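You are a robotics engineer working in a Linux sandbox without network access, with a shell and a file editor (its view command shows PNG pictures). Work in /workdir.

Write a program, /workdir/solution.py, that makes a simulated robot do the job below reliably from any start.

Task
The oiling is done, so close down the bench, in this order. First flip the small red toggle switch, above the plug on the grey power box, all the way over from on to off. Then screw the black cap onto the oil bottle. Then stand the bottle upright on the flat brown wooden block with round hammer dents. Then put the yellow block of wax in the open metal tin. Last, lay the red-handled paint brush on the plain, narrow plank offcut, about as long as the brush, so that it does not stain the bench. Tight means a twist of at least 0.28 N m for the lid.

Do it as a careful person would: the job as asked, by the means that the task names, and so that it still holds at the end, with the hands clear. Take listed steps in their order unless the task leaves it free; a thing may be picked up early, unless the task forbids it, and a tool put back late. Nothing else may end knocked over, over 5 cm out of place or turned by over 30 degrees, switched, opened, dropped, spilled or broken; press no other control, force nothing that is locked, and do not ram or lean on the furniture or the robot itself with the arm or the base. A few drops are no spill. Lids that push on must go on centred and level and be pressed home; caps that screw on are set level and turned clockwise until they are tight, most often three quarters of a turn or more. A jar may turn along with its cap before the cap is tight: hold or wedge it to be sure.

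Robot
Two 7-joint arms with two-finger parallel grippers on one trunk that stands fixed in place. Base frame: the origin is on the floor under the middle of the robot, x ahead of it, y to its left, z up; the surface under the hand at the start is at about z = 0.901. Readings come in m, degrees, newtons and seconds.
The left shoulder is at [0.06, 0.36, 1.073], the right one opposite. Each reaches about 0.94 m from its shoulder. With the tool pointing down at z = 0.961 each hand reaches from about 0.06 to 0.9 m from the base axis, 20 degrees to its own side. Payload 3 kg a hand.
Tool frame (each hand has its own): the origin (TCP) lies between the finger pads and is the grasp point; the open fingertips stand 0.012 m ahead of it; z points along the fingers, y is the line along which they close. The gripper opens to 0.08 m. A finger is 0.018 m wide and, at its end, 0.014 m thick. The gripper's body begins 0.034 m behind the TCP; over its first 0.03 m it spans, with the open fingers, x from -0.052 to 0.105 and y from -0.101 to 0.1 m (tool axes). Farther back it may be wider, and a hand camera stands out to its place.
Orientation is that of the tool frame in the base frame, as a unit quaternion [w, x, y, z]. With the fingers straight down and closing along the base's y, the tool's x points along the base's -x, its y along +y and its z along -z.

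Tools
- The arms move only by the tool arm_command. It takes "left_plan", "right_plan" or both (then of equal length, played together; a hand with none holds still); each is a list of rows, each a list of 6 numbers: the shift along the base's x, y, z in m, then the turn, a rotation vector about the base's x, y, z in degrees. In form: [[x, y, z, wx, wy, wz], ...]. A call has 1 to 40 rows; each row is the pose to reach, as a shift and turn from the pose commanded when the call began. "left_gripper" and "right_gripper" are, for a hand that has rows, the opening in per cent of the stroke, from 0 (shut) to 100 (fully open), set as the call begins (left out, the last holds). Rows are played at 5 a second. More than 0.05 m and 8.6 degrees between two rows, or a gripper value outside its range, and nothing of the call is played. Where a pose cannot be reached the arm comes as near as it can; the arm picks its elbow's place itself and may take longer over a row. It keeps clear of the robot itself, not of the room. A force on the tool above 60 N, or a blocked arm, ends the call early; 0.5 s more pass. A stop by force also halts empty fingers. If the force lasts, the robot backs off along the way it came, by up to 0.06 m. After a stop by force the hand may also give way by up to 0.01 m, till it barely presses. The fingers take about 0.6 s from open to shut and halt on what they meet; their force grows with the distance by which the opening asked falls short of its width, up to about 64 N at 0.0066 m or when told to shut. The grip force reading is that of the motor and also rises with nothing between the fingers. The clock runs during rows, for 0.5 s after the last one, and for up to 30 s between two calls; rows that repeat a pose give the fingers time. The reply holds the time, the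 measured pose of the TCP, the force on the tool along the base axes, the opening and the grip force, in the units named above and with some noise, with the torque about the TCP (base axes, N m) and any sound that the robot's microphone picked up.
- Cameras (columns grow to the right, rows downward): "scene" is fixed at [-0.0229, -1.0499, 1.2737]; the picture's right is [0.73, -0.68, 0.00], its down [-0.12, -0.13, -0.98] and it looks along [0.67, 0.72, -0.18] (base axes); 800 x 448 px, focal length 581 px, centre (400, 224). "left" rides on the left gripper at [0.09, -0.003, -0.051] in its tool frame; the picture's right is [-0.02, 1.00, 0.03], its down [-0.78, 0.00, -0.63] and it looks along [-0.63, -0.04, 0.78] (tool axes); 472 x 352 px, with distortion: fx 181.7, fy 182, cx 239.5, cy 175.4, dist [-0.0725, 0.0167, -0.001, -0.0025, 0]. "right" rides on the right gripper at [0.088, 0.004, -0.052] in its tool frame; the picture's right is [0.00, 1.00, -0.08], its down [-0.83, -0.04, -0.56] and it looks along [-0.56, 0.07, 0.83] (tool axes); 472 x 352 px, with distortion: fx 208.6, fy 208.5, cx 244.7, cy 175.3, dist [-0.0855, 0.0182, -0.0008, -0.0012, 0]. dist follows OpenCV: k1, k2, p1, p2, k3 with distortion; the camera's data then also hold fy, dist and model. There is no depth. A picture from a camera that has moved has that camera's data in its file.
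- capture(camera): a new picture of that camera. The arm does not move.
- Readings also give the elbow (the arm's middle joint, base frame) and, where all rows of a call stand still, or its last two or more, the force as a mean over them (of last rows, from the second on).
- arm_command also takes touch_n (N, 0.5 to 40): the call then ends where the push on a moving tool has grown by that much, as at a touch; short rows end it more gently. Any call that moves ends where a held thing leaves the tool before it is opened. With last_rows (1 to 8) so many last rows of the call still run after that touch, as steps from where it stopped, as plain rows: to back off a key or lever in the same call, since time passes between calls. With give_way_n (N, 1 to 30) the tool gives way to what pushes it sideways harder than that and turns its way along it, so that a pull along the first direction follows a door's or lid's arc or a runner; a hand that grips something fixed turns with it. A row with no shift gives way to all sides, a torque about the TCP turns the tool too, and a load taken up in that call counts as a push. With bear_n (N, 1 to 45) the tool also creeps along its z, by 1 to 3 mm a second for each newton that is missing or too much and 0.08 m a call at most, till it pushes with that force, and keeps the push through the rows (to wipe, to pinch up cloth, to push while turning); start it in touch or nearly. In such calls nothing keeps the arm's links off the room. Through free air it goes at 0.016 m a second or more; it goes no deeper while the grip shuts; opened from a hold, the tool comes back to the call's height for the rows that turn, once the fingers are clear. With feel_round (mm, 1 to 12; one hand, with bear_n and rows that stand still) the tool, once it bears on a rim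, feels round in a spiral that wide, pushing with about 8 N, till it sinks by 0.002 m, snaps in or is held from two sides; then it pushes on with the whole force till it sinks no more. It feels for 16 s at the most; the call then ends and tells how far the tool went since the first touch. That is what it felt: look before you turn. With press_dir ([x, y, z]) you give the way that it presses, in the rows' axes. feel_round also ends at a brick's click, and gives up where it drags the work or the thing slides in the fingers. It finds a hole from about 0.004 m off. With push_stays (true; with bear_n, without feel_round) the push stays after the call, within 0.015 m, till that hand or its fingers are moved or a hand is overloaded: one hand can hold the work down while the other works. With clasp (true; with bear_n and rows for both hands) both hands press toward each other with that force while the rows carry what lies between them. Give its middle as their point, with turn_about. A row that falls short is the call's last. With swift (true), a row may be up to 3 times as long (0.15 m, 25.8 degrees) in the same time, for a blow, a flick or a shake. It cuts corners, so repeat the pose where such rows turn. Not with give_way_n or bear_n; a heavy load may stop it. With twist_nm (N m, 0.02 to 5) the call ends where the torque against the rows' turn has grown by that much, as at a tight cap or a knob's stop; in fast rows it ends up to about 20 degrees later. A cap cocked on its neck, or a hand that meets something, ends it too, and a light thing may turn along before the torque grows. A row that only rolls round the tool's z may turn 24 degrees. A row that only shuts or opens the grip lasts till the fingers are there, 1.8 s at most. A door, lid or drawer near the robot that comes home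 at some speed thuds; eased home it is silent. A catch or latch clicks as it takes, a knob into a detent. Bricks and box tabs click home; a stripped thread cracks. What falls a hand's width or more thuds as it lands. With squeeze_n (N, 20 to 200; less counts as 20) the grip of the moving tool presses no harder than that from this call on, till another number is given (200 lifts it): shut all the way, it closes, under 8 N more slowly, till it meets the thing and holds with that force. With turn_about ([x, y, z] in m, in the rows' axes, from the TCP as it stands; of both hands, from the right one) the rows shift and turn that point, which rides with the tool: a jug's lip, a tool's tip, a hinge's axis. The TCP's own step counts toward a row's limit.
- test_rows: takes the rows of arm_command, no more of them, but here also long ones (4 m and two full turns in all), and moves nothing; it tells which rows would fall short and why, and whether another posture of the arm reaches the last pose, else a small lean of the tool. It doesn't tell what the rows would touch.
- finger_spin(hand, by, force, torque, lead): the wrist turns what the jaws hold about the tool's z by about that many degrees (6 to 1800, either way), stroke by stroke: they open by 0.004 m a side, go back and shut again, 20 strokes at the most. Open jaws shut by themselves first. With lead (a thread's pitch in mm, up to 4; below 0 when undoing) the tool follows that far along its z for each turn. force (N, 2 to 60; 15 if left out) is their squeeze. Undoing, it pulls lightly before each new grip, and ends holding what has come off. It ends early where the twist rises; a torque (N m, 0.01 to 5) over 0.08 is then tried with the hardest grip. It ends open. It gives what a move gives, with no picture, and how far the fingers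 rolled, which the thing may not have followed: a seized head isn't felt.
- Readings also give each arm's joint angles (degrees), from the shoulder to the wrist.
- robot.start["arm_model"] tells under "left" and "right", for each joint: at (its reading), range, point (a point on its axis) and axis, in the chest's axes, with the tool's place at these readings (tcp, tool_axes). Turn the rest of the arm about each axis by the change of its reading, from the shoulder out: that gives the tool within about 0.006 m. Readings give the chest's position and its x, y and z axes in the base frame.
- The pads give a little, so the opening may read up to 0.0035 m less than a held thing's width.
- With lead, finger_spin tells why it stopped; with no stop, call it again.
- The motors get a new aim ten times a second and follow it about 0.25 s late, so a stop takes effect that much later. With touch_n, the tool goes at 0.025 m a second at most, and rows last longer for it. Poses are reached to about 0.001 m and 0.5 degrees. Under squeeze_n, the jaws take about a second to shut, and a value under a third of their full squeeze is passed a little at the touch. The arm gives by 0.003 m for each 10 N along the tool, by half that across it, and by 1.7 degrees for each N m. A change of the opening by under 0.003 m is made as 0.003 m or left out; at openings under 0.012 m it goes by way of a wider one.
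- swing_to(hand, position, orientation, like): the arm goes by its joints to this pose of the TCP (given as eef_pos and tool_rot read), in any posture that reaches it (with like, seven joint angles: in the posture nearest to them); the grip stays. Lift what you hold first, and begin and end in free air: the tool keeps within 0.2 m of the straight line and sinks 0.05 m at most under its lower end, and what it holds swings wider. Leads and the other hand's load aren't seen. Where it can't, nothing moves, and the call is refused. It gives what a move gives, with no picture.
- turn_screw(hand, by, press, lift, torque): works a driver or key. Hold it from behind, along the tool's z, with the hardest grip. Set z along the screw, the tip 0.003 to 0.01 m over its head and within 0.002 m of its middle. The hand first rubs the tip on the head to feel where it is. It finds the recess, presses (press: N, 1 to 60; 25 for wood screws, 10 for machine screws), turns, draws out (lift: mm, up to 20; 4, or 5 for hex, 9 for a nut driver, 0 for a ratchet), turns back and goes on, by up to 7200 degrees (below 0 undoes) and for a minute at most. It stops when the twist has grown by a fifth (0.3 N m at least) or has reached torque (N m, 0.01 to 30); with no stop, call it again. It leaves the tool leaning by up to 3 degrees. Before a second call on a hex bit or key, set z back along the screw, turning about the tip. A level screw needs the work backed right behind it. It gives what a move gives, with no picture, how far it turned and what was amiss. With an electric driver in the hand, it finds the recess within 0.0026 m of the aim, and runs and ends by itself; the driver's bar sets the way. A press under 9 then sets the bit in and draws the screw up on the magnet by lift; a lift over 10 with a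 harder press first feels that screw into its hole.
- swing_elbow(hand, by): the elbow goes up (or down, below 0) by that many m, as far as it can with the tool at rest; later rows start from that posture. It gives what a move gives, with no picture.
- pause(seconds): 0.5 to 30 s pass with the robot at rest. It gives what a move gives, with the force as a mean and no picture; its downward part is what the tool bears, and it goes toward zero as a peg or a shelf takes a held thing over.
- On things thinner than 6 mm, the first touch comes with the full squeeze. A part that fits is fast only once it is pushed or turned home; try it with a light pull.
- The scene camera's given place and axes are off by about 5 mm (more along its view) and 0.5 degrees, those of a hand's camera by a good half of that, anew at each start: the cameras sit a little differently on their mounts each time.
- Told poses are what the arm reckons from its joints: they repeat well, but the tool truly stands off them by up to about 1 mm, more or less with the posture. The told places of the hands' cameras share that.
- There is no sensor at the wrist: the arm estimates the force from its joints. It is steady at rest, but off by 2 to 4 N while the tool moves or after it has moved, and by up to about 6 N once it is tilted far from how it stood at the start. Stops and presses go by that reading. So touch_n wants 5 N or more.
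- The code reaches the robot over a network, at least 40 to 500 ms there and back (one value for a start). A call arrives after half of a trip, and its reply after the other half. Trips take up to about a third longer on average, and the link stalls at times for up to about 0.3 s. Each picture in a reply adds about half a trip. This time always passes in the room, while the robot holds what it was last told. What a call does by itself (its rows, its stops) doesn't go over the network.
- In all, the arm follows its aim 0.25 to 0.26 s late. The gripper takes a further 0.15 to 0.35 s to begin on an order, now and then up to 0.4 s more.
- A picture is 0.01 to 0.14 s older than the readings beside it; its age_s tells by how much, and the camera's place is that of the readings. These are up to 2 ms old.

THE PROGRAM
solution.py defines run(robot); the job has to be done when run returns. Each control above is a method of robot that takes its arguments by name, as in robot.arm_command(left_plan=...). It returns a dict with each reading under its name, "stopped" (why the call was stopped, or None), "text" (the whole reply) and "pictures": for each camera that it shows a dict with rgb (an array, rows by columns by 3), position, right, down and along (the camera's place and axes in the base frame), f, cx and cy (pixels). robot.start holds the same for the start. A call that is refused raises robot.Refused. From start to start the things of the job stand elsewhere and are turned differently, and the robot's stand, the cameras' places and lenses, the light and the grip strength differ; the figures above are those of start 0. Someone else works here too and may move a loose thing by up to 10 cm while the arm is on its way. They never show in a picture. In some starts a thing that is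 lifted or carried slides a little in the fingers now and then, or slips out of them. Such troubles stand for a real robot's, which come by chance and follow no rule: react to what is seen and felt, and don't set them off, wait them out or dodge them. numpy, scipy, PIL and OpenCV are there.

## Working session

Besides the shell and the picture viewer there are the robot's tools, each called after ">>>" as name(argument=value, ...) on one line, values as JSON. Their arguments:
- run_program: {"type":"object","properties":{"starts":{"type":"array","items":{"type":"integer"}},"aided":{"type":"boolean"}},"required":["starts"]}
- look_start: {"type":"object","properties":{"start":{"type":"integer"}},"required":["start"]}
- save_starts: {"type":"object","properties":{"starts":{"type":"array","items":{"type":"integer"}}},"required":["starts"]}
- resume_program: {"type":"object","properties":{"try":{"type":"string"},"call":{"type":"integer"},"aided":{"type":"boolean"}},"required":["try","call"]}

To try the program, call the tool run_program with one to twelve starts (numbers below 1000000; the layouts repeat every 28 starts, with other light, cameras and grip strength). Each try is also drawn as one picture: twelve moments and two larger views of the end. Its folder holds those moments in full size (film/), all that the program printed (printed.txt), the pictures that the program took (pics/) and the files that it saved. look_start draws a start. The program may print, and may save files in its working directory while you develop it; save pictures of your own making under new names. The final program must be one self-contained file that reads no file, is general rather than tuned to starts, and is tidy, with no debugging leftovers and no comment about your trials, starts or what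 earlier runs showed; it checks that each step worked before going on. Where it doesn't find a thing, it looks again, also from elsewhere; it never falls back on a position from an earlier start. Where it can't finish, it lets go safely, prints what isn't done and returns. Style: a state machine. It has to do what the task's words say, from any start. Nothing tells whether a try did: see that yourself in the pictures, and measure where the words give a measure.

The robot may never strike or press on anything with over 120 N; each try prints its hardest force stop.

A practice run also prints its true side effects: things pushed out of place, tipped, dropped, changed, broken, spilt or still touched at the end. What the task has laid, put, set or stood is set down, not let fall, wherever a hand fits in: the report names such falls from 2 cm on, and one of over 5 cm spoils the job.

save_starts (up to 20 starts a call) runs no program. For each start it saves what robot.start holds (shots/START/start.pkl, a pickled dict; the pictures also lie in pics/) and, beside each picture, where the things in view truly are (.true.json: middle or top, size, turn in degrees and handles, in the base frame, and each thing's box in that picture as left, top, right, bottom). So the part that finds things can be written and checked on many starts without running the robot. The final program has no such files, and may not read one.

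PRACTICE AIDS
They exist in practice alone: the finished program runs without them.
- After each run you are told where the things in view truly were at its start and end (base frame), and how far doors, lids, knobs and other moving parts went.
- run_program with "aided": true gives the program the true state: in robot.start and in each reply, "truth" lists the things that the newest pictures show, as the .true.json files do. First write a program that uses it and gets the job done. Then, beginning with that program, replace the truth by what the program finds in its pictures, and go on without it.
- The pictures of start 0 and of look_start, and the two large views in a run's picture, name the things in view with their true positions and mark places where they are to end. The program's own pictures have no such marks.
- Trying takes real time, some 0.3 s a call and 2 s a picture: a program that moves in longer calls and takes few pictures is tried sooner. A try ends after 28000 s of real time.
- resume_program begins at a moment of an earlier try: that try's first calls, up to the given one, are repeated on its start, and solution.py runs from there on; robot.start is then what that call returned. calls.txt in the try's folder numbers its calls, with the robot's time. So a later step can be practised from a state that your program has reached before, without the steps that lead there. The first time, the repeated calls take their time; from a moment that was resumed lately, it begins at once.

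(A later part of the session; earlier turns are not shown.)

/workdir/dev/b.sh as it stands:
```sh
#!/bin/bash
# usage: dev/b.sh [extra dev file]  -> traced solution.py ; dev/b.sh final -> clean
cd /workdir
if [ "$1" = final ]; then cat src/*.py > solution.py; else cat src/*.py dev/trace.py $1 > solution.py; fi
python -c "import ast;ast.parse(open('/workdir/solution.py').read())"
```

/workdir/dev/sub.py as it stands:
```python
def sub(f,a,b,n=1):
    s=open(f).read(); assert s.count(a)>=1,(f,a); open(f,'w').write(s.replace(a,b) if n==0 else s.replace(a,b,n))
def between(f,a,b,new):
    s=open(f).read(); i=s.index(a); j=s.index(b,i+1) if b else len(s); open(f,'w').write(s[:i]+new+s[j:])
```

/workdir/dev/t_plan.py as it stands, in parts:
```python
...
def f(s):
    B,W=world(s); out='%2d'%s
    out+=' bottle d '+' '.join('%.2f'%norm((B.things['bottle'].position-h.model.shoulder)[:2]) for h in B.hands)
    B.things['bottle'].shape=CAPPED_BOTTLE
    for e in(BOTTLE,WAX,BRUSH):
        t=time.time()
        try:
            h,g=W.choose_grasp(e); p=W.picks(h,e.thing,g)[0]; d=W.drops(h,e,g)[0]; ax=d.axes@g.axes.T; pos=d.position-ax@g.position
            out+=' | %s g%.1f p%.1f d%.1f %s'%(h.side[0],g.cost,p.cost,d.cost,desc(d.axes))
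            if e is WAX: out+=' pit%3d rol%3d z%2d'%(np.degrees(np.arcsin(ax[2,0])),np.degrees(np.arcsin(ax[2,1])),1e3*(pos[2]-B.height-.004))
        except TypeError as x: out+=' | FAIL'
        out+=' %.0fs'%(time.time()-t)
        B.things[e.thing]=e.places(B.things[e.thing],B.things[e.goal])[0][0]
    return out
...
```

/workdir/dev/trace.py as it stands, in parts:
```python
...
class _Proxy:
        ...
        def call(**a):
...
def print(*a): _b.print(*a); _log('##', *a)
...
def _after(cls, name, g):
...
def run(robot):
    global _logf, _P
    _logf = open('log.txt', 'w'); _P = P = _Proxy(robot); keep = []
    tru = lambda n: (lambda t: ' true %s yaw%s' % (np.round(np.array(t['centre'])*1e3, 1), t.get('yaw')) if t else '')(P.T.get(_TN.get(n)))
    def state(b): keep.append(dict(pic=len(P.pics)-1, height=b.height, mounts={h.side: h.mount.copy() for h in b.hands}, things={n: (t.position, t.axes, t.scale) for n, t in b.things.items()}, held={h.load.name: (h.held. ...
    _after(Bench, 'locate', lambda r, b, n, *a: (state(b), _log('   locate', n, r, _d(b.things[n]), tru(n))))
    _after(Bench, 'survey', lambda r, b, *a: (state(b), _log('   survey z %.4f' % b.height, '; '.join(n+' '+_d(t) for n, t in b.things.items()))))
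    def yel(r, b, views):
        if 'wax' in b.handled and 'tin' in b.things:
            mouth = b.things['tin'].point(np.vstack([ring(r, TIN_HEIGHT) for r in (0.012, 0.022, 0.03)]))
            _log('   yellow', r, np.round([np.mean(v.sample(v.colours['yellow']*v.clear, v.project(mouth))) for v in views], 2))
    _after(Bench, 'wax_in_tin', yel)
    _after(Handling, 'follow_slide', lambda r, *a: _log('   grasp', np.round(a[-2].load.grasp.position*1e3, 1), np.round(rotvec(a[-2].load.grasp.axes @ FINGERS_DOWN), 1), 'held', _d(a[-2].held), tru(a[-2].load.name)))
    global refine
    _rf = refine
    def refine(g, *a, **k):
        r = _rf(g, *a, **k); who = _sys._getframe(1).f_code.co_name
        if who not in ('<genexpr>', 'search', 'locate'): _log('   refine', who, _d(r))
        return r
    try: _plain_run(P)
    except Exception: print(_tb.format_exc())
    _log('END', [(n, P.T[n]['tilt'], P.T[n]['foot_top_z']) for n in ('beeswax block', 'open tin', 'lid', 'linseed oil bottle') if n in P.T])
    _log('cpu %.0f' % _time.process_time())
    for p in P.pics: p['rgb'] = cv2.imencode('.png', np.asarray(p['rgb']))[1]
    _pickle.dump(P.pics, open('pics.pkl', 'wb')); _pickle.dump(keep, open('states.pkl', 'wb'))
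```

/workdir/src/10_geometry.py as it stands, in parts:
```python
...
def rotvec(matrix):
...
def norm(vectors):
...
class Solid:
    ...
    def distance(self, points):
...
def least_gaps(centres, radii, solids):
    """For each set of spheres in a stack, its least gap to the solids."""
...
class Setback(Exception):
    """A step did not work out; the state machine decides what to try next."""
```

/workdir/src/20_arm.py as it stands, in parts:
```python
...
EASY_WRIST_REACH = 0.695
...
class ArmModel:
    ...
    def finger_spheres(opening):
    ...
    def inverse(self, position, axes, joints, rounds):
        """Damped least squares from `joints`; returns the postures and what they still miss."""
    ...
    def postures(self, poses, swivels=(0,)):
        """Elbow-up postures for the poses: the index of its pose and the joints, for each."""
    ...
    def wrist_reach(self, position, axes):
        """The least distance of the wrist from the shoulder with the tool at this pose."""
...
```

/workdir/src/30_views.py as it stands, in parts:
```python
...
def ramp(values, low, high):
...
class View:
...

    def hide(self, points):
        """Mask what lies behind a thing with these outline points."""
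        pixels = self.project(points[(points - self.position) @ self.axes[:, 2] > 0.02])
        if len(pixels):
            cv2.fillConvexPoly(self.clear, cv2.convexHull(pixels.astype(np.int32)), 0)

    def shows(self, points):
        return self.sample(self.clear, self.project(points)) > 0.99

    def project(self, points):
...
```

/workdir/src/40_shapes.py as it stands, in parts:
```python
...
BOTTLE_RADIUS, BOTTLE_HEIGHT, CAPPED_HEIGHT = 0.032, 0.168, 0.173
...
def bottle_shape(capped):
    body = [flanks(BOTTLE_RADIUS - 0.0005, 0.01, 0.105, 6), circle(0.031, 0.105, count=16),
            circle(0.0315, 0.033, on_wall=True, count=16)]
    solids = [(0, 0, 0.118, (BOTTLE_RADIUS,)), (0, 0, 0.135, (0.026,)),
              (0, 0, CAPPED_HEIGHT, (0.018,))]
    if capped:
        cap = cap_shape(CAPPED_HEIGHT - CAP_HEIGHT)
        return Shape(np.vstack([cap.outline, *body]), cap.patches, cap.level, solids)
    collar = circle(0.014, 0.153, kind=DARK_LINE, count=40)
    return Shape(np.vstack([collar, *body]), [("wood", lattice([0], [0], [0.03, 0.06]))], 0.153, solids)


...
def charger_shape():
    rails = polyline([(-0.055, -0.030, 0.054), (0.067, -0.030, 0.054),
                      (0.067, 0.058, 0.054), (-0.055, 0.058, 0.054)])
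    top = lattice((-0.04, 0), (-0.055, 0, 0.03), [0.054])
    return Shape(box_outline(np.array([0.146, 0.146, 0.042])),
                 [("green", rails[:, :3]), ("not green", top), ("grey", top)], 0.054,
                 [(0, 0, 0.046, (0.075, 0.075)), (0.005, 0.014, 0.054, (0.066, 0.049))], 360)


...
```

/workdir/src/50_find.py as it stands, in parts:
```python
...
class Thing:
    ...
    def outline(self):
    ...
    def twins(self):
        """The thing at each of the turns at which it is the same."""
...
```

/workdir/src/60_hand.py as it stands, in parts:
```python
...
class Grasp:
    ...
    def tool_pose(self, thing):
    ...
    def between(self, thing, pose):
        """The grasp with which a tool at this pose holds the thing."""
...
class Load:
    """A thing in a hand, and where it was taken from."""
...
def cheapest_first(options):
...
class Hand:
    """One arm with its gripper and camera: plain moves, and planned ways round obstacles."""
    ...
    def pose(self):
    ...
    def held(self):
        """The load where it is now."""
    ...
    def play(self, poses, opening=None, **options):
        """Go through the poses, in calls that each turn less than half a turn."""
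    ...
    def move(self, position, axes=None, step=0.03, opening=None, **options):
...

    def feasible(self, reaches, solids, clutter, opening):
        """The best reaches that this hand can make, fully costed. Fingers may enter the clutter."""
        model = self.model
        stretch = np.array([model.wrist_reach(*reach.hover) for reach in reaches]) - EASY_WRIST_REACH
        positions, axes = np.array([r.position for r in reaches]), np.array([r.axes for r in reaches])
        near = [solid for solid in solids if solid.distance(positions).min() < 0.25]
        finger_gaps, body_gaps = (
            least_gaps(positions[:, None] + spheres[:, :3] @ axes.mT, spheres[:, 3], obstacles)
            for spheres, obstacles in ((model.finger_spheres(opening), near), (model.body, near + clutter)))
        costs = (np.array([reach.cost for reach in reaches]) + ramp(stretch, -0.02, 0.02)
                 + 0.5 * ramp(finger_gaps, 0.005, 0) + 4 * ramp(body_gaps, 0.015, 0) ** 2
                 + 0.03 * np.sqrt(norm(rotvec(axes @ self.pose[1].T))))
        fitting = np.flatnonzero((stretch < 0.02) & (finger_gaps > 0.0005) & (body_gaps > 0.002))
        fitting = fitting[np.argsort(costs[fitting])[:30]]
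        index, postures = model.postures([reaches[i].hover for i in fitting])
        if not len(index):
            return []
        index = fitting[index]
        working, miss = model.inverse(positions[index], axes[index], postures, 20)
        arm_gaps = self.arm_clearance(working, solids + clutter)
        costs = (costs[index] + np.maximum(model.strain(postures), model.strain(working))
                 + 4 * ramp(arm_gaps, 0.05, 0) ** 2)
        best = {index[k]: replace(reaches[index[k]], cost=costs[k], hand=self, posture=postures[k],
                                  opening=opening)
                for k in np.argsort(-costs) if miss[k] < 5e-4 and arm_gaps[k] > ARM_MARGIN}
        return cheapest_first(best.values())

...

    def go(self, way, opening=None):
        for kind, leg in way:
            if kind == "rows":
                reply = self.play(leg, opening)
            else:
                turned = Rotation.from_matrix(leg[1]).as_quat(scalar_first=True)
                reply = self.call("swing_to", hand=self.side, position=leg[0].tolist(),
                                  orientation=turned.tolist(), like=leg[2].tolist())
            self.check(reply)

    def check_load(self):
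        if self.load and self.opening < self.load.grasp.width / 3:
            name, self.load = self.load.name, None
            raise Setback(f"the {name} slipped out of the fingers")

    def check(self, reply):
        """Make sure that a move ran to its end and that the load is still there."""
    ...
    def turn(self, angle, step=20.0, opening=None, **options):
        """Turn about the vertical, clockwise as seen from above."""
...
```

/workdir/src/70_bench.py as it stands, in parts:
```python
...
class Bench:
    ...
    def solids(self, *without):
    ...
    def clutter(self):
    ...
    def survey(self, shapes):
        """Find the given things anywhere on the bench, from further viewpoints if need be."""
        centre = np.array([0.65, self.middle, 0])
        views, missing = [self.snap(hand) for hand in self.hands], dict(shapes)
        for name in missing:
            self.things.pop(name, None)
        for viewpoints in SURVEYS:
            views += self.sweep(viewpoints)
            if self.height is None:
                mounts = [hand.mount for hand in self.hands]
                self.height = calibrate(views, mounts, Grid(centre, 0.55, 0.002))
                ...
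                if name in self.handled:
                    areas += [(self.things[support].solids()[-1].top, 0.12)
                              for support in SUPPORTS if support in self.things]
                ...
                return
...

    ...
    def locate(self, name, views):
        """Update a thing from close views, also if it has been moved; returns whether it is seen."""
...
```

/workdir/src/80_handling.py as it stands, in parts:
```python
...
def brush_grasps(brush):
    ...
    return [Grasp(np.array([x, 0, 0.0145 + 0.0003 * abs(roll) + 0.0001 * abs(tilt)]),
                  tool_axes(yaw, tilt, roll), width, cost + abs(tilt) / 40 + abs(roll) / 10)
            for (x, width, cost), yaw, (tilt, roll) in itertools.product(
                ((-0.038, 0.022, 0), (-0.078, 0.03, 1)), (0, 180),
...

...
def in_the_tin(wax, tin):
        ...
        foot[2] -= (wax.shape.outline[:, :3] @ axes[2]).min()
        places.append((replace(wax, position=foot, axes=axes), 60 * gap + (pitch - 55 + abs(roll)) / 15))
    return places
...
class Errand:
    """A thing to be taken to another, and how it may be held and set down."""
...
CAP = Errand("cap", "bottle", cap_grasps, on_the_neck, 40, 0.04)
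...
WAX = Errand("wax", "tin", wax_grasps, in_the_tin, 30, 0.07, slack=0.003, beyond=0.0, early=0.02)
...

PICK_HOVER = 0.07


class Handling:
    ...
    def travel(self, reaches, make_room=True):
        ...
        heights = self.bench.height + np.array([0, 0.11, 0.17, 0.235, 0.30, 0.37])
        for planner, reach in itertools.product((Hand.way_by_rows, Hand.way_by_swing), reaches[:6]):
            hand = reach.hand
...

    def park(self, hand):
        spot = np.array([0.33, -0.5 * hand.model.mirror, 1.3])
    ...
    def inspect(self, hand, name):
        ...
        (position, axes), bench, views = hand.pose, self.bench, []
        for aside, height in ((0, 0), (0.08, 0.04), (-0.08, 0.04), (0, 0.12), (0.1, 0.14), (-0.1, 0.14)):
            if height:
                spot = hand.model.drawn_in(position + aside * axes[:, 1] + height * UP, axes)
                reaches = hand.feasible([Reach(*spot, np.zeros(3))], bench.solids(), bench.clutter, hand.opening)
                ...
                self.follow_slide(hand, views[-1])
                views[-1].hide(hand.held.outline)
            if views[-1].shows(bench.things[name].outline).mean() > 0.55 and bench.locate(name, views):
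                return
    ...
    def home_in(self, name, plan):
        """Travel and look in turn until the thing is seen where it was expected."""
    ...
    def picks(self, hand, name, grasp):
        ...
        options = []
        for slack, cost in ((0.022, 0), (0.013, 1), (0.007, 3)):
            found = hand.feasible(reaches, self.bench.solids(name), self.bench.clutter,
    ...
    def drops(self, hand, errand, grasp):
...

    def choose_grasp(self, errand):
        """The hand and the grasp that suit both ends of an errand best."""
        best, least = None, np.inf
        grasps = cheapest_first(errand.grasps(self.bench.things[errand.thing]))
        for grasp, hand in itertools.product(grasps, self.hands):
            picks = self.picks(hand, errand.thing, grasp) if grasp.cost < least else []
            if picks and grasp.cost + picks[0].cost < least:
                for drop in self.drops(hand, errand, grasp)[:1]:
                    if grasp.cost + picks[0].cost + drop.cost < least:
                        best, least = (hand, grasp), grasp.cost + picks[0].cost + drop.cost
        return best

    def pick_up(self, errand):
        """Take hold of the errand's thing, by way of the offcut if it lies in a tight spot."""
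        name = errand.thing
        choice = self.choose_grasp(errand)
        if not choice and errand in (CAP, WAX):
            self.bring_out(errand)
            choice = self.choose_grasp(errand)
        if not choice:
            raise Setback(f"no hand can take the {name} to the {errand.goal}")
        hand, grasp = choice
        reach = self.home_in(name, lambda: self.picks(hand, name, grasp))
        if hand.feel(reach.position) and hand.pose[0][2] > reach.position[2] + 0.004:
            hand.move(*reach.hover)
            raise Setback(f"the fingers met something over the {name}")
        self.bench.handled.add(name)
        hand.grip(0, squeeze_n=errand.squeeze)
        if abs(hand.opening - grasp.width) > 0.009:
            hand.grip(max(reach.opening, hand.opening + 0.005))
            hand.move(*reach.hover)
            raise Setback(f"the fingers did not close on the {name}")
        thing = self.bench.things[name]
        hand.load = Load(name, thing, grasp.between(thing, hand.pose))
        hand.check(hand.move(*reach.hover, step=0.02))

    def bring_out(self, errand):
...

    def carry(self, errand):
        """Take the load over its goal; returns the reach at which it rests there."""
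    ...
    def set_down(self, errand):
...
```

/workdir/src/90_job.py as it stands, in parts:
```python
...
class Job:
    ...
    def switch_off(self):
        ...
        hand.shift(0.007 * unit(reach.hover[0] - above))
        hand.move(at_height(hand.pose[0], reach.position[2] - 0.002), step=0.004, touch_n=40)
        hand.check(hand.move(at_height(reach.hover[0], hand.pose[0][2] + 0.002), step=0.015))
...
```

```bash
cd /workdir && python - <<'E'
exec(open('dev/sub.py').read())
f='src/30_views.py'
between(f,'    def hide(self','    def shows(','''    def hide(self, thing):
        """Mask what lies behind a thing, slice by slice along its length."""
        points = thing.outline[np.argsort(thing.shape.outline[:, 0])]
        pixels = self.project(points[(points - self.position) @ self.axes[:, 2] > 0.02]).astype(np.int32)
        step = len(points) // 8
        for first in range(0, len(pixels), step):
            cv2.fillConvexPoly(self.clear, cv2.convexHull(pixels[first:first + 2 * step]), 0)

''')
f='src/40_shapes.py'
sub(f,'''    solids = [(0, 0, 0.118, (BOTTLE_RADIUS,)), (0, 0, 0.135, (0.026,)),
              (0, 0, CAPPED_HEIGHT, (0.018,))]''','''    solids = [(0, 0, 0.12, (0.037,)), (0, 0, 0.14, (0.03,)), (0, 0, CAPPED_HEIGHT, (0.018,))]''')
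sub(f,'''[(0, 0, 0.046, (0.075, 0.075)), (0.005, 0.014, 0.054, (0.066, 0.049))], 360)''','''[(0, 0, 0.054, (0.075, 0.075))], 360)''')
sub('src/70_bench.py','solids()[-1].top','solids()[0].top')
f='src/60_hand.py'
between(f,'    def feasible(self','        index, postures = model','''    def roomy(self, reaches, solids, clutter, opening):
        """The reaches with room for the gripper all along their approach, dearer where it is tight.

        The fingers may enter the clutter."""
        fingers, body = self.model.finger_spheres(opening), self.model.body
        kept, gaps = np.arange(len(reaches)), np.ones((2, len(reaches)))
        positions, axes, leads = (np.array([getattr(reach, key) for reach in reaches])
                                  for key in ("position", "axes", "lead"))
        near = [solid for solid in solids if solid.distance(positions).min() < 0.25]
        for share in (0, 0.2, 0.5, 1):
            origins = (positions + share * leads)[kept, None]
            for row, spheres, obstacles in zip(gaps, (fingers, body), (near, near + clutter)):
                centres = origins + spheres[:, :3] @ axes[kept].mT
                row[kept] = np.minimum(row[kept], least_gaps(centres, spheres[:, 3], obstacles))
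            kept = np.flatnonzero((gaps[0] > 0.0005) & (gaps[1] > 0.003))
        costs = 2 * ramp(gaps[0], 0.006, 0) ** 2 + 4 * ramp(gaps[1], 0.015, 0) ** 2
        return [replace(reaches[i], cost=reaches[i].cost + costs[i]) for i in kept]

    def shortlist(self, reaches):
        """The cheapest reaches within the arm's span that differ clearly in the tool's turn."""
        options, chosen, now = [], [], self.pose[1]
        for reach in reaches:
            stretch = self.model.wrist_reach(*reach.hover) - EASY_WRIST_REACH
            if stretch < 0.02:
                effort = ramp(stretch, -0.02, 0.02) + 0.03 * np.sqrt(norm(rotvec(reach.axes @ now.T)))
                options.append(replace(reach, cost=reach.cost + effort))
        for option in cheapest_first(options):
            if len(chosen) < 24 and all(np.linalg.norm(option.axes - other.axes) > 0.3 for other in chosen):
                chosen.append(option)
        return chosen

    def feasible(self, reaches, solids, clutter, opening):
        """The best of the reaches that this hand can make, fully costed."""
        model, reaches = self.model, self.shortlist(self.roomy(reaches, solids, clutter, opening))
''')
between(f,'        index, postures = model','        arm_gaps = self','''        index, postures = model.postures([reach.hover for reach in reaches])
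        if not len(index):
            return []
        positions, axes, costs = (np.array([getattr(reaches[i], key) for i in index])
                                  for key in ("position", "axes", "cost"))
        working, miss = model.inverse(positions, axes, postures, 20)
''')
sub(f,'costs = (costs[index] + np','costs = (costs + np')
between(f,'    def go(self','    def check_load','''    def go(self, way, opening=None):
        """Follow a way; returns whether the hand got to its end."""
        for kind, leg in way:
            if kind == "rows":
                self.check(self.play(leg, opening))
                continue
            turned = Rotation.from_matrix(leg[1]).as_quat(scalar_first=True)
            try:
                self.check(self.call("swing_to", hand=self.side, position=leg[0].tolist(),
                                     orientation=turned.tolist(), like=leg[2].tolist()))
            except self.robot.Refused:
                return False
        (position, axes), (goal, goal_axes) = self.pose, way[-1][1][-1]
        return norm(goal - position) < 0.006 and norm(rotvec(goal_axes @ axes.T)) < 3

''')
f='src/80_handling.py'
between(f,'        for planner, reach in itertools','    def park(','''        for planner in (Hand.way_by_rows, Hand.way_by_swing, Hand.way_by_rows):
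            for reach in reaches[:8]:
                hand = reach.hand
                if make_room and not hand.other.load:
                    self.park(hand.other)
                way = planner(hand, reach, self.bench.solids() + self.bench.clutter, heights)
                if way and hand.go(way, None if hand.load else reach.opening):
                    return reach
                if way and planner is Hand.way_by_rows:
                    break
        raise Setback("there is no free way to the work")

''')
sub(f,'''        for aside, height in ((0, 0), (0.08, 0.04), (-0.08, 0.04), (0, 0.12), (0.1, 0.14), (-0.1, 0.14)):''','''        outward = axes[:, 1] * np.copysign(1, axes[:, 1] @ bench.things["power box"].axes @ [1, 1, 0])
        for aside, height in ((0, 0), (0.09, 0.03), (-0.09, 0.03), (0, 0.12), (0.12, 0.12)):''')
sub(f,'aside * axes[:, 1] + height','aside * outward + height')
sub(f,'hide(hand.held.outline)','hide(hand.held)')
sub(f,'''            if views[-1].shows(bench.things[name].outline).mean() > 0.55 and bench.locate(name, views):''','''            shown = np.any([view.shows(bench.things[name].outline) for view in views], axis=0)
            if shown.mean() > 0.55 and bench.locate(name, views):''')
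sub(f,'((0.022, 0), (0.013, 1), (0.007, 3))','((0.022, 0), (0.014, 0.5), (0.009, 2))')
sub(f,'''cost + abs(tilt) / 40 + abs(roll) / 10)
''','''cost + yaw / 120 + abs(tilt) / 40 + abs(roll) / 10)
''')
between(f,'    def choose_grasp','        reach = self.home_in(name','''    def choose_grasp(self, errand):
        """The cost, the hand and the grasp that suit both ends of an errand best."""
        best = np.inf, None, None
        grasps = cheapest_first(errand.grasps(self.bench.things[errand.thing]))
        for grasp, hand in itertools.product(grasps, self.hands):
            picks = self.picks(hand, errand.thing, grasp) if grasp.cost < best[0] else []
            if picks and grasp.cost + picks[0].cost < best[0]:
                for drop in self.drops(hand, errand, grasp)[:1]:
                    if grasp.cost + picks[0].cost + drop.cost < best[0]:
                        best = grasp.cost + picks[0].cost + drop.cost, hand, grasp
        return best

    def pick_up(self, errand):
        """Take the errand's thing in a hand, by way of the offcut if it lies in a tight spot."""
        cost, hand, grasp = self.choose_grasp(errand)
        if cost > DETOUR_COST and errand in (CAP, WAX):
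            detour = self.detour(errand)
            first_cost, first_hand, first_grasp = self.choose_grasp(detour)
            if first_cost + DETOUR_COST < cost:
                self.seize(first_hand, detour, first_grasp)
                self.set_down(detour)
                cost, hand, grasp = self.choose_grasp(errand)
        if not hand:
            raise Setback(f"no hand can take the {errand.thing} to the {errand.goal}")
        self.seize(hand, errand, grasp)

    def detour(self, errand):
        """The errand of laying the thing on the half of the offcut that is far from the bottle."""
        offcut, bottle = self.bench.things["offcut"], self.bench.things["bottle"]
        along = np.copysign(0.05, (offcut.position - bottle.position) @ offcut.axes[:, 0])
        return Errand(errand.thing, "offcut", slanting_grasps, partial(on_the_offcut, along=along),
                      errand.squeeze, 0.06)

    def seize(self, hand, errand, grasp):
        name = errand.thing
''')
between(f,'        thing = self.bench.things[name]\n        hand.load','    def carry(','''        thing = min(self.bench.things[name].twins(),
                    key=lambda twin: np.linalg.norm(grasp.tool_pose(twin)[1] - reach.axes))
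        hand.load = Load(name, thing, grasp.between(thing, hand.pose))
        hand.check(hand.move(*reach.hover, step=0.02))

''')
sub(f,'PICK_HOVER = 0.07','PICK_HOVER = 0.07\nDETOUR_COST = 3.5')
f='src/90_job.py'
sub(f,'step=0.004, touch_n=40)','step=0.002,\n                  touch_n=min(16 + 12 * self.setbacks[len(self.todo)], 40))')
sub('dev/t_plan.py','h,g=W.choose_grasp(e);','c,h,g=W.choose_grasp(e); out+=(" detour %.1f"%W.choose_grasp(W.detour(e))[0] if e in(CAP,WAX) and c>3.5 else "");')
sub('dev/t_plan.py','except TypeError','except AttributeError')
sub('dev/t_plan.py',"B.things[e.thing]=e.places(B.things[e.thing],B.things[e.goal])[0][0]","B.things[e.thing]=replace(e.places(B.things[e.thing],B.things[e.goal])[0][0],axes=np.eye(3))")
sub('dev/trace.py',"    _after(Bench, 'wax_in_tin', yel)","    _after(Bench, 'wax_in_tin', yel); _after(Hand, 'go', lambda r, h, way, *a: r or print('fell short', h.side, len(way), np.round(way[-1][1][-1][0]-h.pose[0], 3), h.joints))")
E
dev/b.sh; python dev/t_plan.py 0 2 4 5 7 8 11 14 15 16 22 23 25| cut -c1-3,22-
```

```text
 0  | r g0.0 p0.1 d0.0    0/  0 0s | r g0.0 p0.2 d1.7 -130/ 55 pit 55 rol  0 z48 5s | r g1.0 p1.0 d0.3   93/  0 0s
 2  | l g0.0 p0.0 d0.0    0/  0 0s | l g0.0 p0.2 d1.6 -100/ 55 pit 54 rol  0 z48 5s | l g1.0 p1.6 d1.6  108/  9 0s
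 4  | l g0.0 p0.1 d0.0    0/  0 0s | l g1.0 p1.1 d1.3 -100/ 55 pit 54 rol  0 z42 1s | l g1.0 p1.1 d0.5   16/ 10 0s
 5  | r g0.5 p0.1 d0.1    0/ 20 0s | r g1.1 p0.6 d1.5 -170/ 43 pit 55 rol  0 z42 2s | r g1.0 p1.2 d0.4  116/  9 0s
 7  | l g0.0 p0.1 d0.2    0/  0 0s | r g0.0 p0.1 d1.7 -120/ 55 pit 55 rol  0 z48 2s | r g1.0 p1.0 d0.2  -31/ 10 0s
 8  | r g0.0 p0.1 d0.0    0/  0 0s detour 0.6 | r g1.2 p4.0 d1.1   10/ 30 pit 55 rol  0 z42 1s | r g0.0 p0.2 d0.4   43/  0 0s
11  | r g0.0 p0.1 d0.0    0/  0 0s | r g0.1 p0.3 d1.5    0/ 43 pit 55 rol  0 z48 5s | r g1.0 p1.2 d0.3   51/ 10 0s
14  | l g0.5 p0.1 d0.1    0/ 20 0s detour 0.3 | FAIL 0s | r g1.0 p1.2 d0.2  -26/  9 0s
15  | l g0.5 p0.1 d0.1    0/ 20 0s detour 0.2 | r g1.0 p1.1 d2.2 -130/ 65 pit 65 rol  0 z45 3s | r g1.0 p1.4 d0.2  -12/  9 0s
16  | r g0.5 p0.1 d0.1    0/ 20 0s | r g0.0 p0.3 d1.7 -140/ 55 pit 55 rol  0 z48 3s | r g1.0 p1.3 d0.3   52/  9 0s
22  | r g0.0 p0.1 d0.0    0/  0 0s | r g0.0 p0.2 d1.7 -140/ 55 pit 55 rol  0 z48 1s | r g1.4 p0.6 d0.3   83/ 15 0s
23  | r g0.0 p0.0 d0.1    0/  0 0s detour 1.6 | r g0.2 p2.3 d1.5    0/ 30 pit 55 rol  0 z48 2s | r g1.0 p1.2 d0.2  -50/  0 0s
25  | l g0.0 p0.1 d0.0    0/  0 0s | r g0.0 p0.1 d1.6  -50/ 55 pit 55 rol  0 z48 7s | r g1.0 p1.9 d0.3   52/  9 0s
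```

```bash
cd /workdir && python - <<'E'
exec(open('dev/sub.py').read())
f='src/80_handling.py'
sub(f,'60 * gap','110 * gap')
between(f,'        cost, hand, grasp = self.choose_grasp(errand)\n        if cost >','        if not hand:','''        _, hand, grasp = self.choose_grasp(errand)
        tightness = self.picks(hand, errand.thing, grasp)[0].cost if hand else np.inf
        if tightness > DETOUR_COST and errand in (CAP, WAX):
            detour = self.detour(errand)
            cost, first_hand, first_grasp = self.choose_grasp(detour)
            if cost + DETOUR_COST < tightness:
                self.seize(first_hand, detour, first_grasp)
                self.set_down(detour)
                _, hand, grasp = self.choose_grasp(errand)
''')
sub(f,'DETOUR_COST = 3.5','DETOUR_COST = 1.2')
E
dev/b.sh
```

```text
(no output)
```

>>> run_program(starts=[2,4,8,11,13,14,21,23], aided=true)

```text
start 2: the program ran to its end; ended at 290 s after 160 calls; force stops 1, the hardest at 65 N; side effects: none; picture: runs/016_start2/film.png
truly, at the start (base frame, m): power switch middle [0.961, 0.222, 1.101], turned to 24.9 degrees (shut -25.0, open 25.0); linseed oil bottle middle [0.54, 0.3, 0.979], turned 122.0 degrees; striking block middle [0.504, 0.446, 0.907], turned -164.0 degrees; beeswax block middle [0.561, 0.131, 0.907], turned -28.0 degrees; open tin middle [0.842, 0.477, 0.926], turned 65.0 degrees; paint brush middle [0.754, 0.159, 0.903], turned -3.0 degrees; wood offcut middle [0.357, 0.337, 0.913], turned -71.0 degrees; oak peg middle [0.611, 0.499, 0.907], turned -48.0 degrees
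truly, at the end (base frame, m): power switch middle [0.961, 0.222, 1.089], turned to -25.0 degrees (shut -25.0, open 25.0); linseed oil bottle middle [0.505, 0.445, 1.003], turned 39.0 degrees; striking block middle [0.504, 0.446, 0.907], turned -164.0 degrees; beeswax block middle [0.845, 0.481, 0.928], turned 70.0 degrees; open tin middle [0.844, 0.48, 0.926], turned 64.0 degrees; paint brush middle [0.358, 0.338, 0.939], turned 109.0 degrees; wood offcut middle [0.357, 0.337, 0.913], turned -71.0 degrees; lid middle [0.505, 0.445, 1.082], turned 147.0 degrees
truly, parts that move: power switch turns from -25 (shut) to 25 (open) degrees: 24.9 at the start, -25 to 24.9 on the way, -25 at the end; second timber screw slides from 0 (shut) to 35 (open) mm: 0 at the start, 0 to 0 on the way, 0 at the end; first timber screw slides from 0 (shut) to 35 (open) mm: 0 at the start, 0 to 0 on the way, 0 at the end; vice jaw slides from -70 (shut) to 49 (open) mm: -0 at the start, -0 to -0 on the way, -0 at the end; square lock nut turns from 0 (shut) to 180 (open) degrees: 180 at the start, 180 to 180 on the way, 180 at the end; vice handle turns from 0 (shut) to 360 (open) degrees: -0 at the start, -0 to -0 on the way, -0 at the end
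SWITCH_OFF: the switch is still on
All done.

start 4: the program ran to its end; ended at 430 s after 266 calls; force stops 0; side effects: none; picture: runs/016_start4/film.png
truly, at the start (base frame, m): power switch middle [0.992, 0.202, 1.106], turned to 24.9 degrees (shut -25.0, open 25.0); linseed oil bottle middle [0.409, 0.302, 0.983], turned -174.0 degrees; striking block middle [0.452, 0.513, 0.912], turned -152.0 degrees; beeswax block middle [0.646, 0.214, 0.911], turned 110.0 degrees; open tin middle [0.826, 0.454, 0.93], turned 30.0 degrees; paint brush middle [0.784, 0.149, 0.908], turned 1.0 degrees; wood offcut middle [0.336, 0.156, 0.916], turned -163.0 degrees; oak peg middle [0.621, 0.502, 0.911], turned -47.0 degrees; lid middle [0.545, 0.242, 0.907], turned -54.0 degrees
truly, at the end (base frame, m): power switch middle [0.992, 0.202, 1.093], turned to -25.0 degrees (shut -25.0, open 25.0); linseed oil bottle middle [0.453, 0.515, 1.008], turned 142.0 degrees; striking block middle [0.452, 0.513, 0.912], turned -152.0 degrees; beeswax block middle [0.829, 0.456, 0.933], turned 86.0 degrees; open tin middle [0.828, 0.455, 0.93], turned 30.0 degrees; paint brush middle [0.338, 0.158, 0.942], turned 14.0 degrees; wood offcut middle [0.336, 0.156, 0.916], turned -163.0 degrees; lid middle [0.453, 0.515, 1.088], turned -170.0 degrees
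truly, parts that move: power switch turns from -25 (shut) to 25 (open) degrees: 24.9 at the start, -25 to 24.9 on the way, -25 at the end; second timber screw slides from 0 (shut) to 35 (open) mm: 0 at the start, 0 to 0 on the way, 0 at the end; vice jaw slides from -70 (shut) to 49 (open) mm: -0 at the start, -0 to -0 on the way, -0 at the end; vice handle turns from 0 (shut) to 360 (open) degrees: -0 at the start, -0 to -0 on the way, -0 at the end; square lock nut turns from 0 (shut) to 180 (open) degrees: 180 at the start, 180 to 180 on the way, 180 at the end; bolt drawer slides from 0 (shut) to 330 (open) mm: 0 at the start, 0 to 0 on the way, 0 at the end; first timber screw slides from 0 (shut) to 35 (open) mm: 0 at the start, 0 to 0 on the way, 0 at the end
SWITCH_OFF: the switch is still on
fell short right 1 [-0.113 -0.004  0.007] [-11.7  25.7  76.6 120.6 -48.2  52.5  78.6]
fell short right 1 [-0.113 -0.003  0.007] [-11.6  25.6  76.6 120.7 -48.1  52.4  78.6]
LAY_BRUSH: there is no free way to the work
fell short right 1 [-0.238 -0.004  0.002] [-107.5  -19.3  156.1  107.6   -3.6   43.2   44.9]
fell short right 1 [-0.239 -0.004  0.002] [-107.7  -19.4  156.1  107.4   -3.5   43.4   44.6]
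LAY_BRUSH: there is no free way to the work
fell short right 1 [-0.029  0.004  0.001] [-113.7  -27.9  161.7   88.5   20.9   75.1 -135.3]
fell short right 1 [-0.028  0.003  0.001] [-113.6  -28.   161.6   88.5   20.8   75.1 -135.6]
LAY_BRUSH: there is no free way to the work
All done.

start 8: the program ran to its end; ended at 253 s after 157 calls; force stops 0; side effects: none; picture: runs/016_start8/film.png
truly, at the start (base frame, m): power switch middle [0.793, -0.664, 1.109], turned to 24.9 degrees (shut -25.0, open 25.0); linseed oil bottle middle [0.543, -0.265, 0.987], turned -64.0 degrees; striking block middle [0.578, -0.002, 0.915], turned 135.0 degrees; beeswax block middle [0.644, -0.36, 0.915], turned -125.0 degrees; open tin middle [0.891, -0.432, 0.934], turned -165.0 degrees; paint brush middle [0.565, -0.505, 0.911], turned -41.0 degrees; wood offcut middle [0.434, -0.189, 0.92], turned 44.0 degrees; lid middle [0.502, -0.331, 0.911], turned -44.0 degrees; vice jaw middle [0.518, -0.611, 0.836], slid to -0.0 (shut -0.07, open 0.049)
truly, at the end (base frame, m): power switch middle [0.793, -0.664, 1.096], turned to -25.0 degrees (shut -25.0, open 25.0); linseed oil bottle middle [0.578, -0.003, 1.011], turned -94.0 degrees; striking block middle [0.578, -0.002, 0.915], turned 135.0 degrees; beeswax block middle [0.891, -0.433, 0.936], turned -172.0 degrees; open tin middle [0.891, -0.432, 0.934], turned -166.0 degrees; paint brush middle [0.437, -0.188, 0.946], turned 44.0 degrees; wood offcut middle [0.434, -0.189, 0.92], turned 44.0 degrees
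truly, parts that move: power switch turns from -25 (shut) to 25 (open) degrees: 24.9 at the start, -25 to 24.9 on the way, -25 at the end; vice jaw slides from -70 (shut) to 49 (open) mm: -0 at the start, -0 to -0 on the way, -0 at the end; square lock nut turns from 0 (shut) to 180 (open) degrees: 180 at the start, 180 to 180 on the way, 180 at the end; vice handle turns from 0 (shut) to 360 (open) degrees: -0 at the start, -0 to -0 on the way, -0 at the end; bolt drawer slides from 0 (shut) to 330 (open) mm: 0 at the start, 0 to 0 on the way, 0 at the end; second timber screw slides from 0 (shut) to 35 (open) mm: 0 at the start, 0 to 0 on the way, 0 at the end
SWITCH_OFF: the switch is still on
All done.

start 11: the program ran to its end; ended at 171 s after 107 calls; force stops 0; side effects: none; picture: runs/016_start11/film.png
truly, at the start (base frame, m): power switch middle [0.811, -0.635, 1.108], turned to 24.9 degrees (shut -25.0, open 25.0); linseed oil bottle middle [0.617, -0.297, 0.986], turned -6.0 degrees; striking block middle [0.656, -0.141, 0.915], turned -35.0 degrees; beeswax block middle [0.433, -0.305, 0.914], turned 76.0 degrees; open tin middle [0.796, -0.3, 0.933], turned -18.0 degrees; paint brush middle [0.648, -0.575, 0.91], turned 140.0 degrees; wood offcut middle [0.523, -0.036, 0.919], turned -129.0 degrees; lid middle [0.523, -0.334, 0.91], turned -65.0 degrees
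truly, at the end (base frame, m): power switch middle [0.811, -0.635, 1.096], turned to -25.0 degrees (shut -25.0, open 25.0); linseed oil bottle middle [0.657, -0.142, 1.012], turned -36.0 degrees; striking block middle [0.656, -0.141, 0.915], turned -35.0 degrees; beeswax block middle [0.8, -0.302, 0.935], turned 14.0 degrees; open tin middle [0.8, -0.302, 0.933], turned -17.0 degrees; paint brush middle [0.522, -0.04, 0.944], turned 51.0 degrees; wood offcut middle [0.523, -0.036, 0.919], turned -129.0 degrees
truly, parts that move: power switch turns from -25 (shut) to 25 (open) degrees: 24.9 at the start, -25 to 24.9 on the way, -25 at the end; vice jaw slides from -70 (shut) to 49 (open) mm: -0 at the start, -0 to -0 on the way, -0 at the end; vice handle turns from 0 (shut) to 360 (open) degrees: -0 at the start, -0 to -0 on the way, -0 at the end; square lock nut turns from 0 (shut) to 180 (open) degrees: 180 at the start, 180 to 180 on the way, 180 at the end; second timber screw slides from 0 (shut) to 35 (open) mm: 0 at the start, 0 to 0 on the way, 0 at the end
All done.

start 13: the program ran to its end; ended at 191 s after 116 calls; force stops 0; side effects: none; picture: runs/016_start13/film.png
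truly, at the start (base frame, m): power switch middle [0.712, -0.679, 1.109], turned to 24.9 degrees (shut -25.0, open 25.0); linseed oil bottle middle [0.556, -0.244, 0.986], turned 129.0 degrees; striking block middle [0.587, 0.052, 0.915], turned -144.0 degrees; beeswax block middle [0.541, -0.403, 0.914], turned 36.0 degrees; open tin middle [0.747, -0.141, 0.934], turned 130.0 degrees; paint brush middle [0.544, -0.547, 0.911], turned -53.0 degrees; wood offcut middle [0.357, -0.069, 0.92], turned 38.0 degrees
truly, at the end (base frame, m): power switch middle [0.712, -0.679, 1.096], turned to -25.0 degrees (shut -25.0, open 25.0); linseed oil bottle middle [0.586, 0.052, 1.011], turned 83.0 degrees; striking block middle [0.587, 0.052, 0.915], turned -144.0 degrees; beeswax block middle [0.755, -0.143, 0.935], turned 128.0 degrees; open tin middle [0.755, -0.143, 0.934], turned 132.0 degrees; paint brush middle [0.358, -0.068, 0.946], turned -142.0 degrees; wood offcut middle [0.357, -0.069, 0.92], turned 38.0 degrees
truly, parts that move: power switch turns from -25 (shut) to 25 (open) degrees: 24.9 at the start, -25 to 24.9 on the way, -25 at the end; vice jaw slides from -70 (shut) to 49 (open) mm: -0 at the start, -0 to -0 on the way, -0 at the end; square lock nut turns from 0 (shut) to 180 (open) degrees: 180 at the start, 180 to 180 on the way, 180 at the end; vice handle turns from 0 (shut) to 360 (open) degrees: -0 at the start, -0 to -0 on the way, -0 at the end; second timber screw slides from 0 (shut) to 35 (open) mm: 0 at the start, 0 to 0 on the way, 0 at the end; first timber screw slides from 0 (shut) to 35 (open) mm: 0 at the start, 0 to 0 on the way, 0 at the end; bolt drawer slides from 0 (shut) to 330 (open) mm: 0 at the start, 0 to 0 on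 the way, 0 at the end
All done.

start 14: the program ran to its end; ended at 274 s after 158 calls; force stops 0; side effects: none; picture: runs/016_start14/film.png
truly, at the start (base frame, m): power switch middle [0.851, -0.524, 1.109], turned to 24.9 degrees (shut -25.0, open 25.0); linseed oil bottle middle [0.623, -0.158, 0.987], turned 25.0 degrees; striking block middle [0.669, 0.064, 0.916], turned -92.0 degrees; beeswax block middle [0.657, -0.266, 0.915], turned -131.0 degrees; open tin middle [0.858, -0.242, 0.934], turned 155.0 degrees; paint brush middle [0.654, -0.42, 0.911], turned -45.0 degrees; wood offcut middle [0.451, -0.016, 0.92], turned 154.0 degrees
truly, at the end (base frame, m): power switch middle [0.851, -0.524, 1.096], turned to -25.0 degrees (shut -25.0, open 25.0); linseed oil bottle middle [0.669, 0.063, 1.013], turned -33.0 degrees; striking block middle [0.669, 0.064, 0.916], turned -92.0 degrees; beeswax block middle [0.861, -0.234, 0.935], turned -125.0 degrees; open tin middle [0.861, -0.235, 0.934], turned 155.0 degrees; paint brush middle [0.434, -0.009, 0.946], turned -26.0 degrees; wood offcut middle [0.451, -0.016, 0.92], turned 154.0 degrees
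truly, parts that move: power switch turns from -25 (shut) to 25 (open) degrees: 24.9 at the start, -25 to 24.9 on the way, -25 at the end; vice jaw slides from -70 (shut) to 49 (open) mm: -0 at the start, -0 to -0 on the way, -0 at the end; vice handle turns from 0 (shut) to 360 (open) degrees: -0 at the start, -0 to -0 on the way, -0 at the end; square lock nut turns from 0 (shut) to 180 (open) degrees: 180 at the start, 180 to 180 on the way, 180 at the end; bolt drawer slides from 0 (shut) to 330 (open) mm: 0 at the start, 0 to 0 on the way, 0 at the end; second timber screw slides from 0 (shut) to 35 (open) mm: 0 at the start, 0 to 0 on the way, 0 at the end
All done.

start 21: the program ran to its end; ended at 190 s after 106 calls; force stops 0; side effects: none; picture: runs/016_start21/film.png
truly, at the start (base frame, m): power switch middle [0.949, 0.237, 1.115], turned to 24.9 degrees (shut -25.0, open 25.0); linseed oil bottle middle [0.496, 0.308, 0.993], turned 129.0 degrees; striking block middle [0.361, 0.524, 0.921], turned -175.0 degrees; beeswax block middle [0.596, 0.251, 0.921], turned 82.0 degrees; open tin middle [0.768, 0.486, 0.94], turned -176.0 degrees; paint brush middle [0.75, 0.169, 0.917], turned 8.0 degrees; wood offcut middle [0.33, 0.228, 0.926], turned 36.0 degrees; lid middle [0.513, 0.2, 0.917], turned 54.0 degrees
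truly, at the end (base frame, m): power switch middle [0.949, 0.237, 1.102], turned to -25.0 degrees (shut -25.0, open 25.0); linseed oil bottle middle [0.361, 0.525, 1.018], turned 95.0 degrees; striking block middle [0.361, 0.524, 0.921], turned -175.0 degrees; beeswax block middle [0.765, 0.485, 0.941], turned -100.0 degrees; open tin middle [0.765, 0.485, 0.94], turned -177.0 degrees; paint brush middle [0.325, 0.225, 0.952], turned 35.0 degrees; wood offcut middle [0.33, 0.228, 0.926], turned 36.0 degrees; lid middle [0.361, 0.525, 1.097], turned -54.0 degrees
truly, parts that move: power switch turns from -25 (shut) to 25 (open) degrees: 24.9 at the start, -25 to 24.9 on the way, -25 at the end; second timber screw slides from 0 (shut) to 35 (open) mm: 0 at the start, 0 to 0 on the way, 0 at the end; first timber screw slides from 0 (shut) to 35 (open) mm: 0 at the start, 0 to 0 on the way, 0 at the end; vice jaw slides from -70 (shut) to 49 (open) mm: -0 at the start, -0 to -0 on the way, -0 at the end; vice handle turns from 0 (shut) to 360 (open) degrees: -0 at the start, -0 to -0 on the way, -0 at the end; square lock nut turns from 0 (shut) to 180 (open) degrees: 180 at the start, 180 to 180 on the way, 180 at the end; bolt drawer slides from 0 (shut) to 330 (open) mm: 0 at the start, 0 to 0 on the way, 0 at the end
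All done.

start 23: the program ran to its end; ended at 211 s after 133 calls; force stops 1, the hardest at 60 N; side effects: none; picture: runs/016_start23/film.png
truly, at the start (base frame, m): power switch middle [0.802, -0.642, 1.108], turned to 24.9 degrees (shut -25.0, open 25.0); linseed oil bottle middle [0.678, -0.284, 0.986], turned -179.0 degrees; striking block middle [0.734, -0.122, 0.915], turned 62.0 degrees; beeswax block middle [0.615, -0.389, 0.914], turned 38.0 degrees; open tin middle [0.879, -0.402, 0.933], turned 112.0 degrees; paint brush middle [0.623, -0.506, 0.91], turned -51.0 degrees; wood offcut middle [0.529, -0.145, 0.919], turned -50.0 degrees
truly, at the end (base frame, m): power switch middle [0.802, -0.642, 1.095], turned to -25.0 degrees (shut -25.0, open 25.0); linseed oil bottle middle [0.733, -0.121, 1.013], turned 151.0 degrees; striking block middle [0.734, -0.122, 0.915], turned 62.0 degrees; beeswax block middle [0.88, -0.411, 0.934], turned 160.0 degrees; open tin middle [0.879, -0.411, 0.933], turned 111.0 degrees; paint brush middle [0.527, -0.143, 0.945], turned -51.0 degrees; wood offcut middle [0.529, -0.145, 0.919], turned -50.0 degrees
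truly, parts that move: power switch turns from -25 (shut) to 25 (open) degrees: 24.9 at the start, -25 to 24.9 on the way, -25 at the end; vice jaw slides from -70 (shut) to 49 (open) mm: -0 at the start, -0 to -0 on the way, -0 at the end; vice handle turns from 0 (shut) to 360 (open) degrees: -0 at the start, -0 to -0 on the way, -0 at the end; square lock nut turns from 0 (shut) to 180 (open) degrees: 180 at the start, 180 to 180 on the way, 180 at the end; second timber screw slides from 0 (shut) to 35 (open) mm: 0 at the start, 0 to 0 on the way, 0 at the end
SWITCH_OFF: the switch is still on
All done.
```

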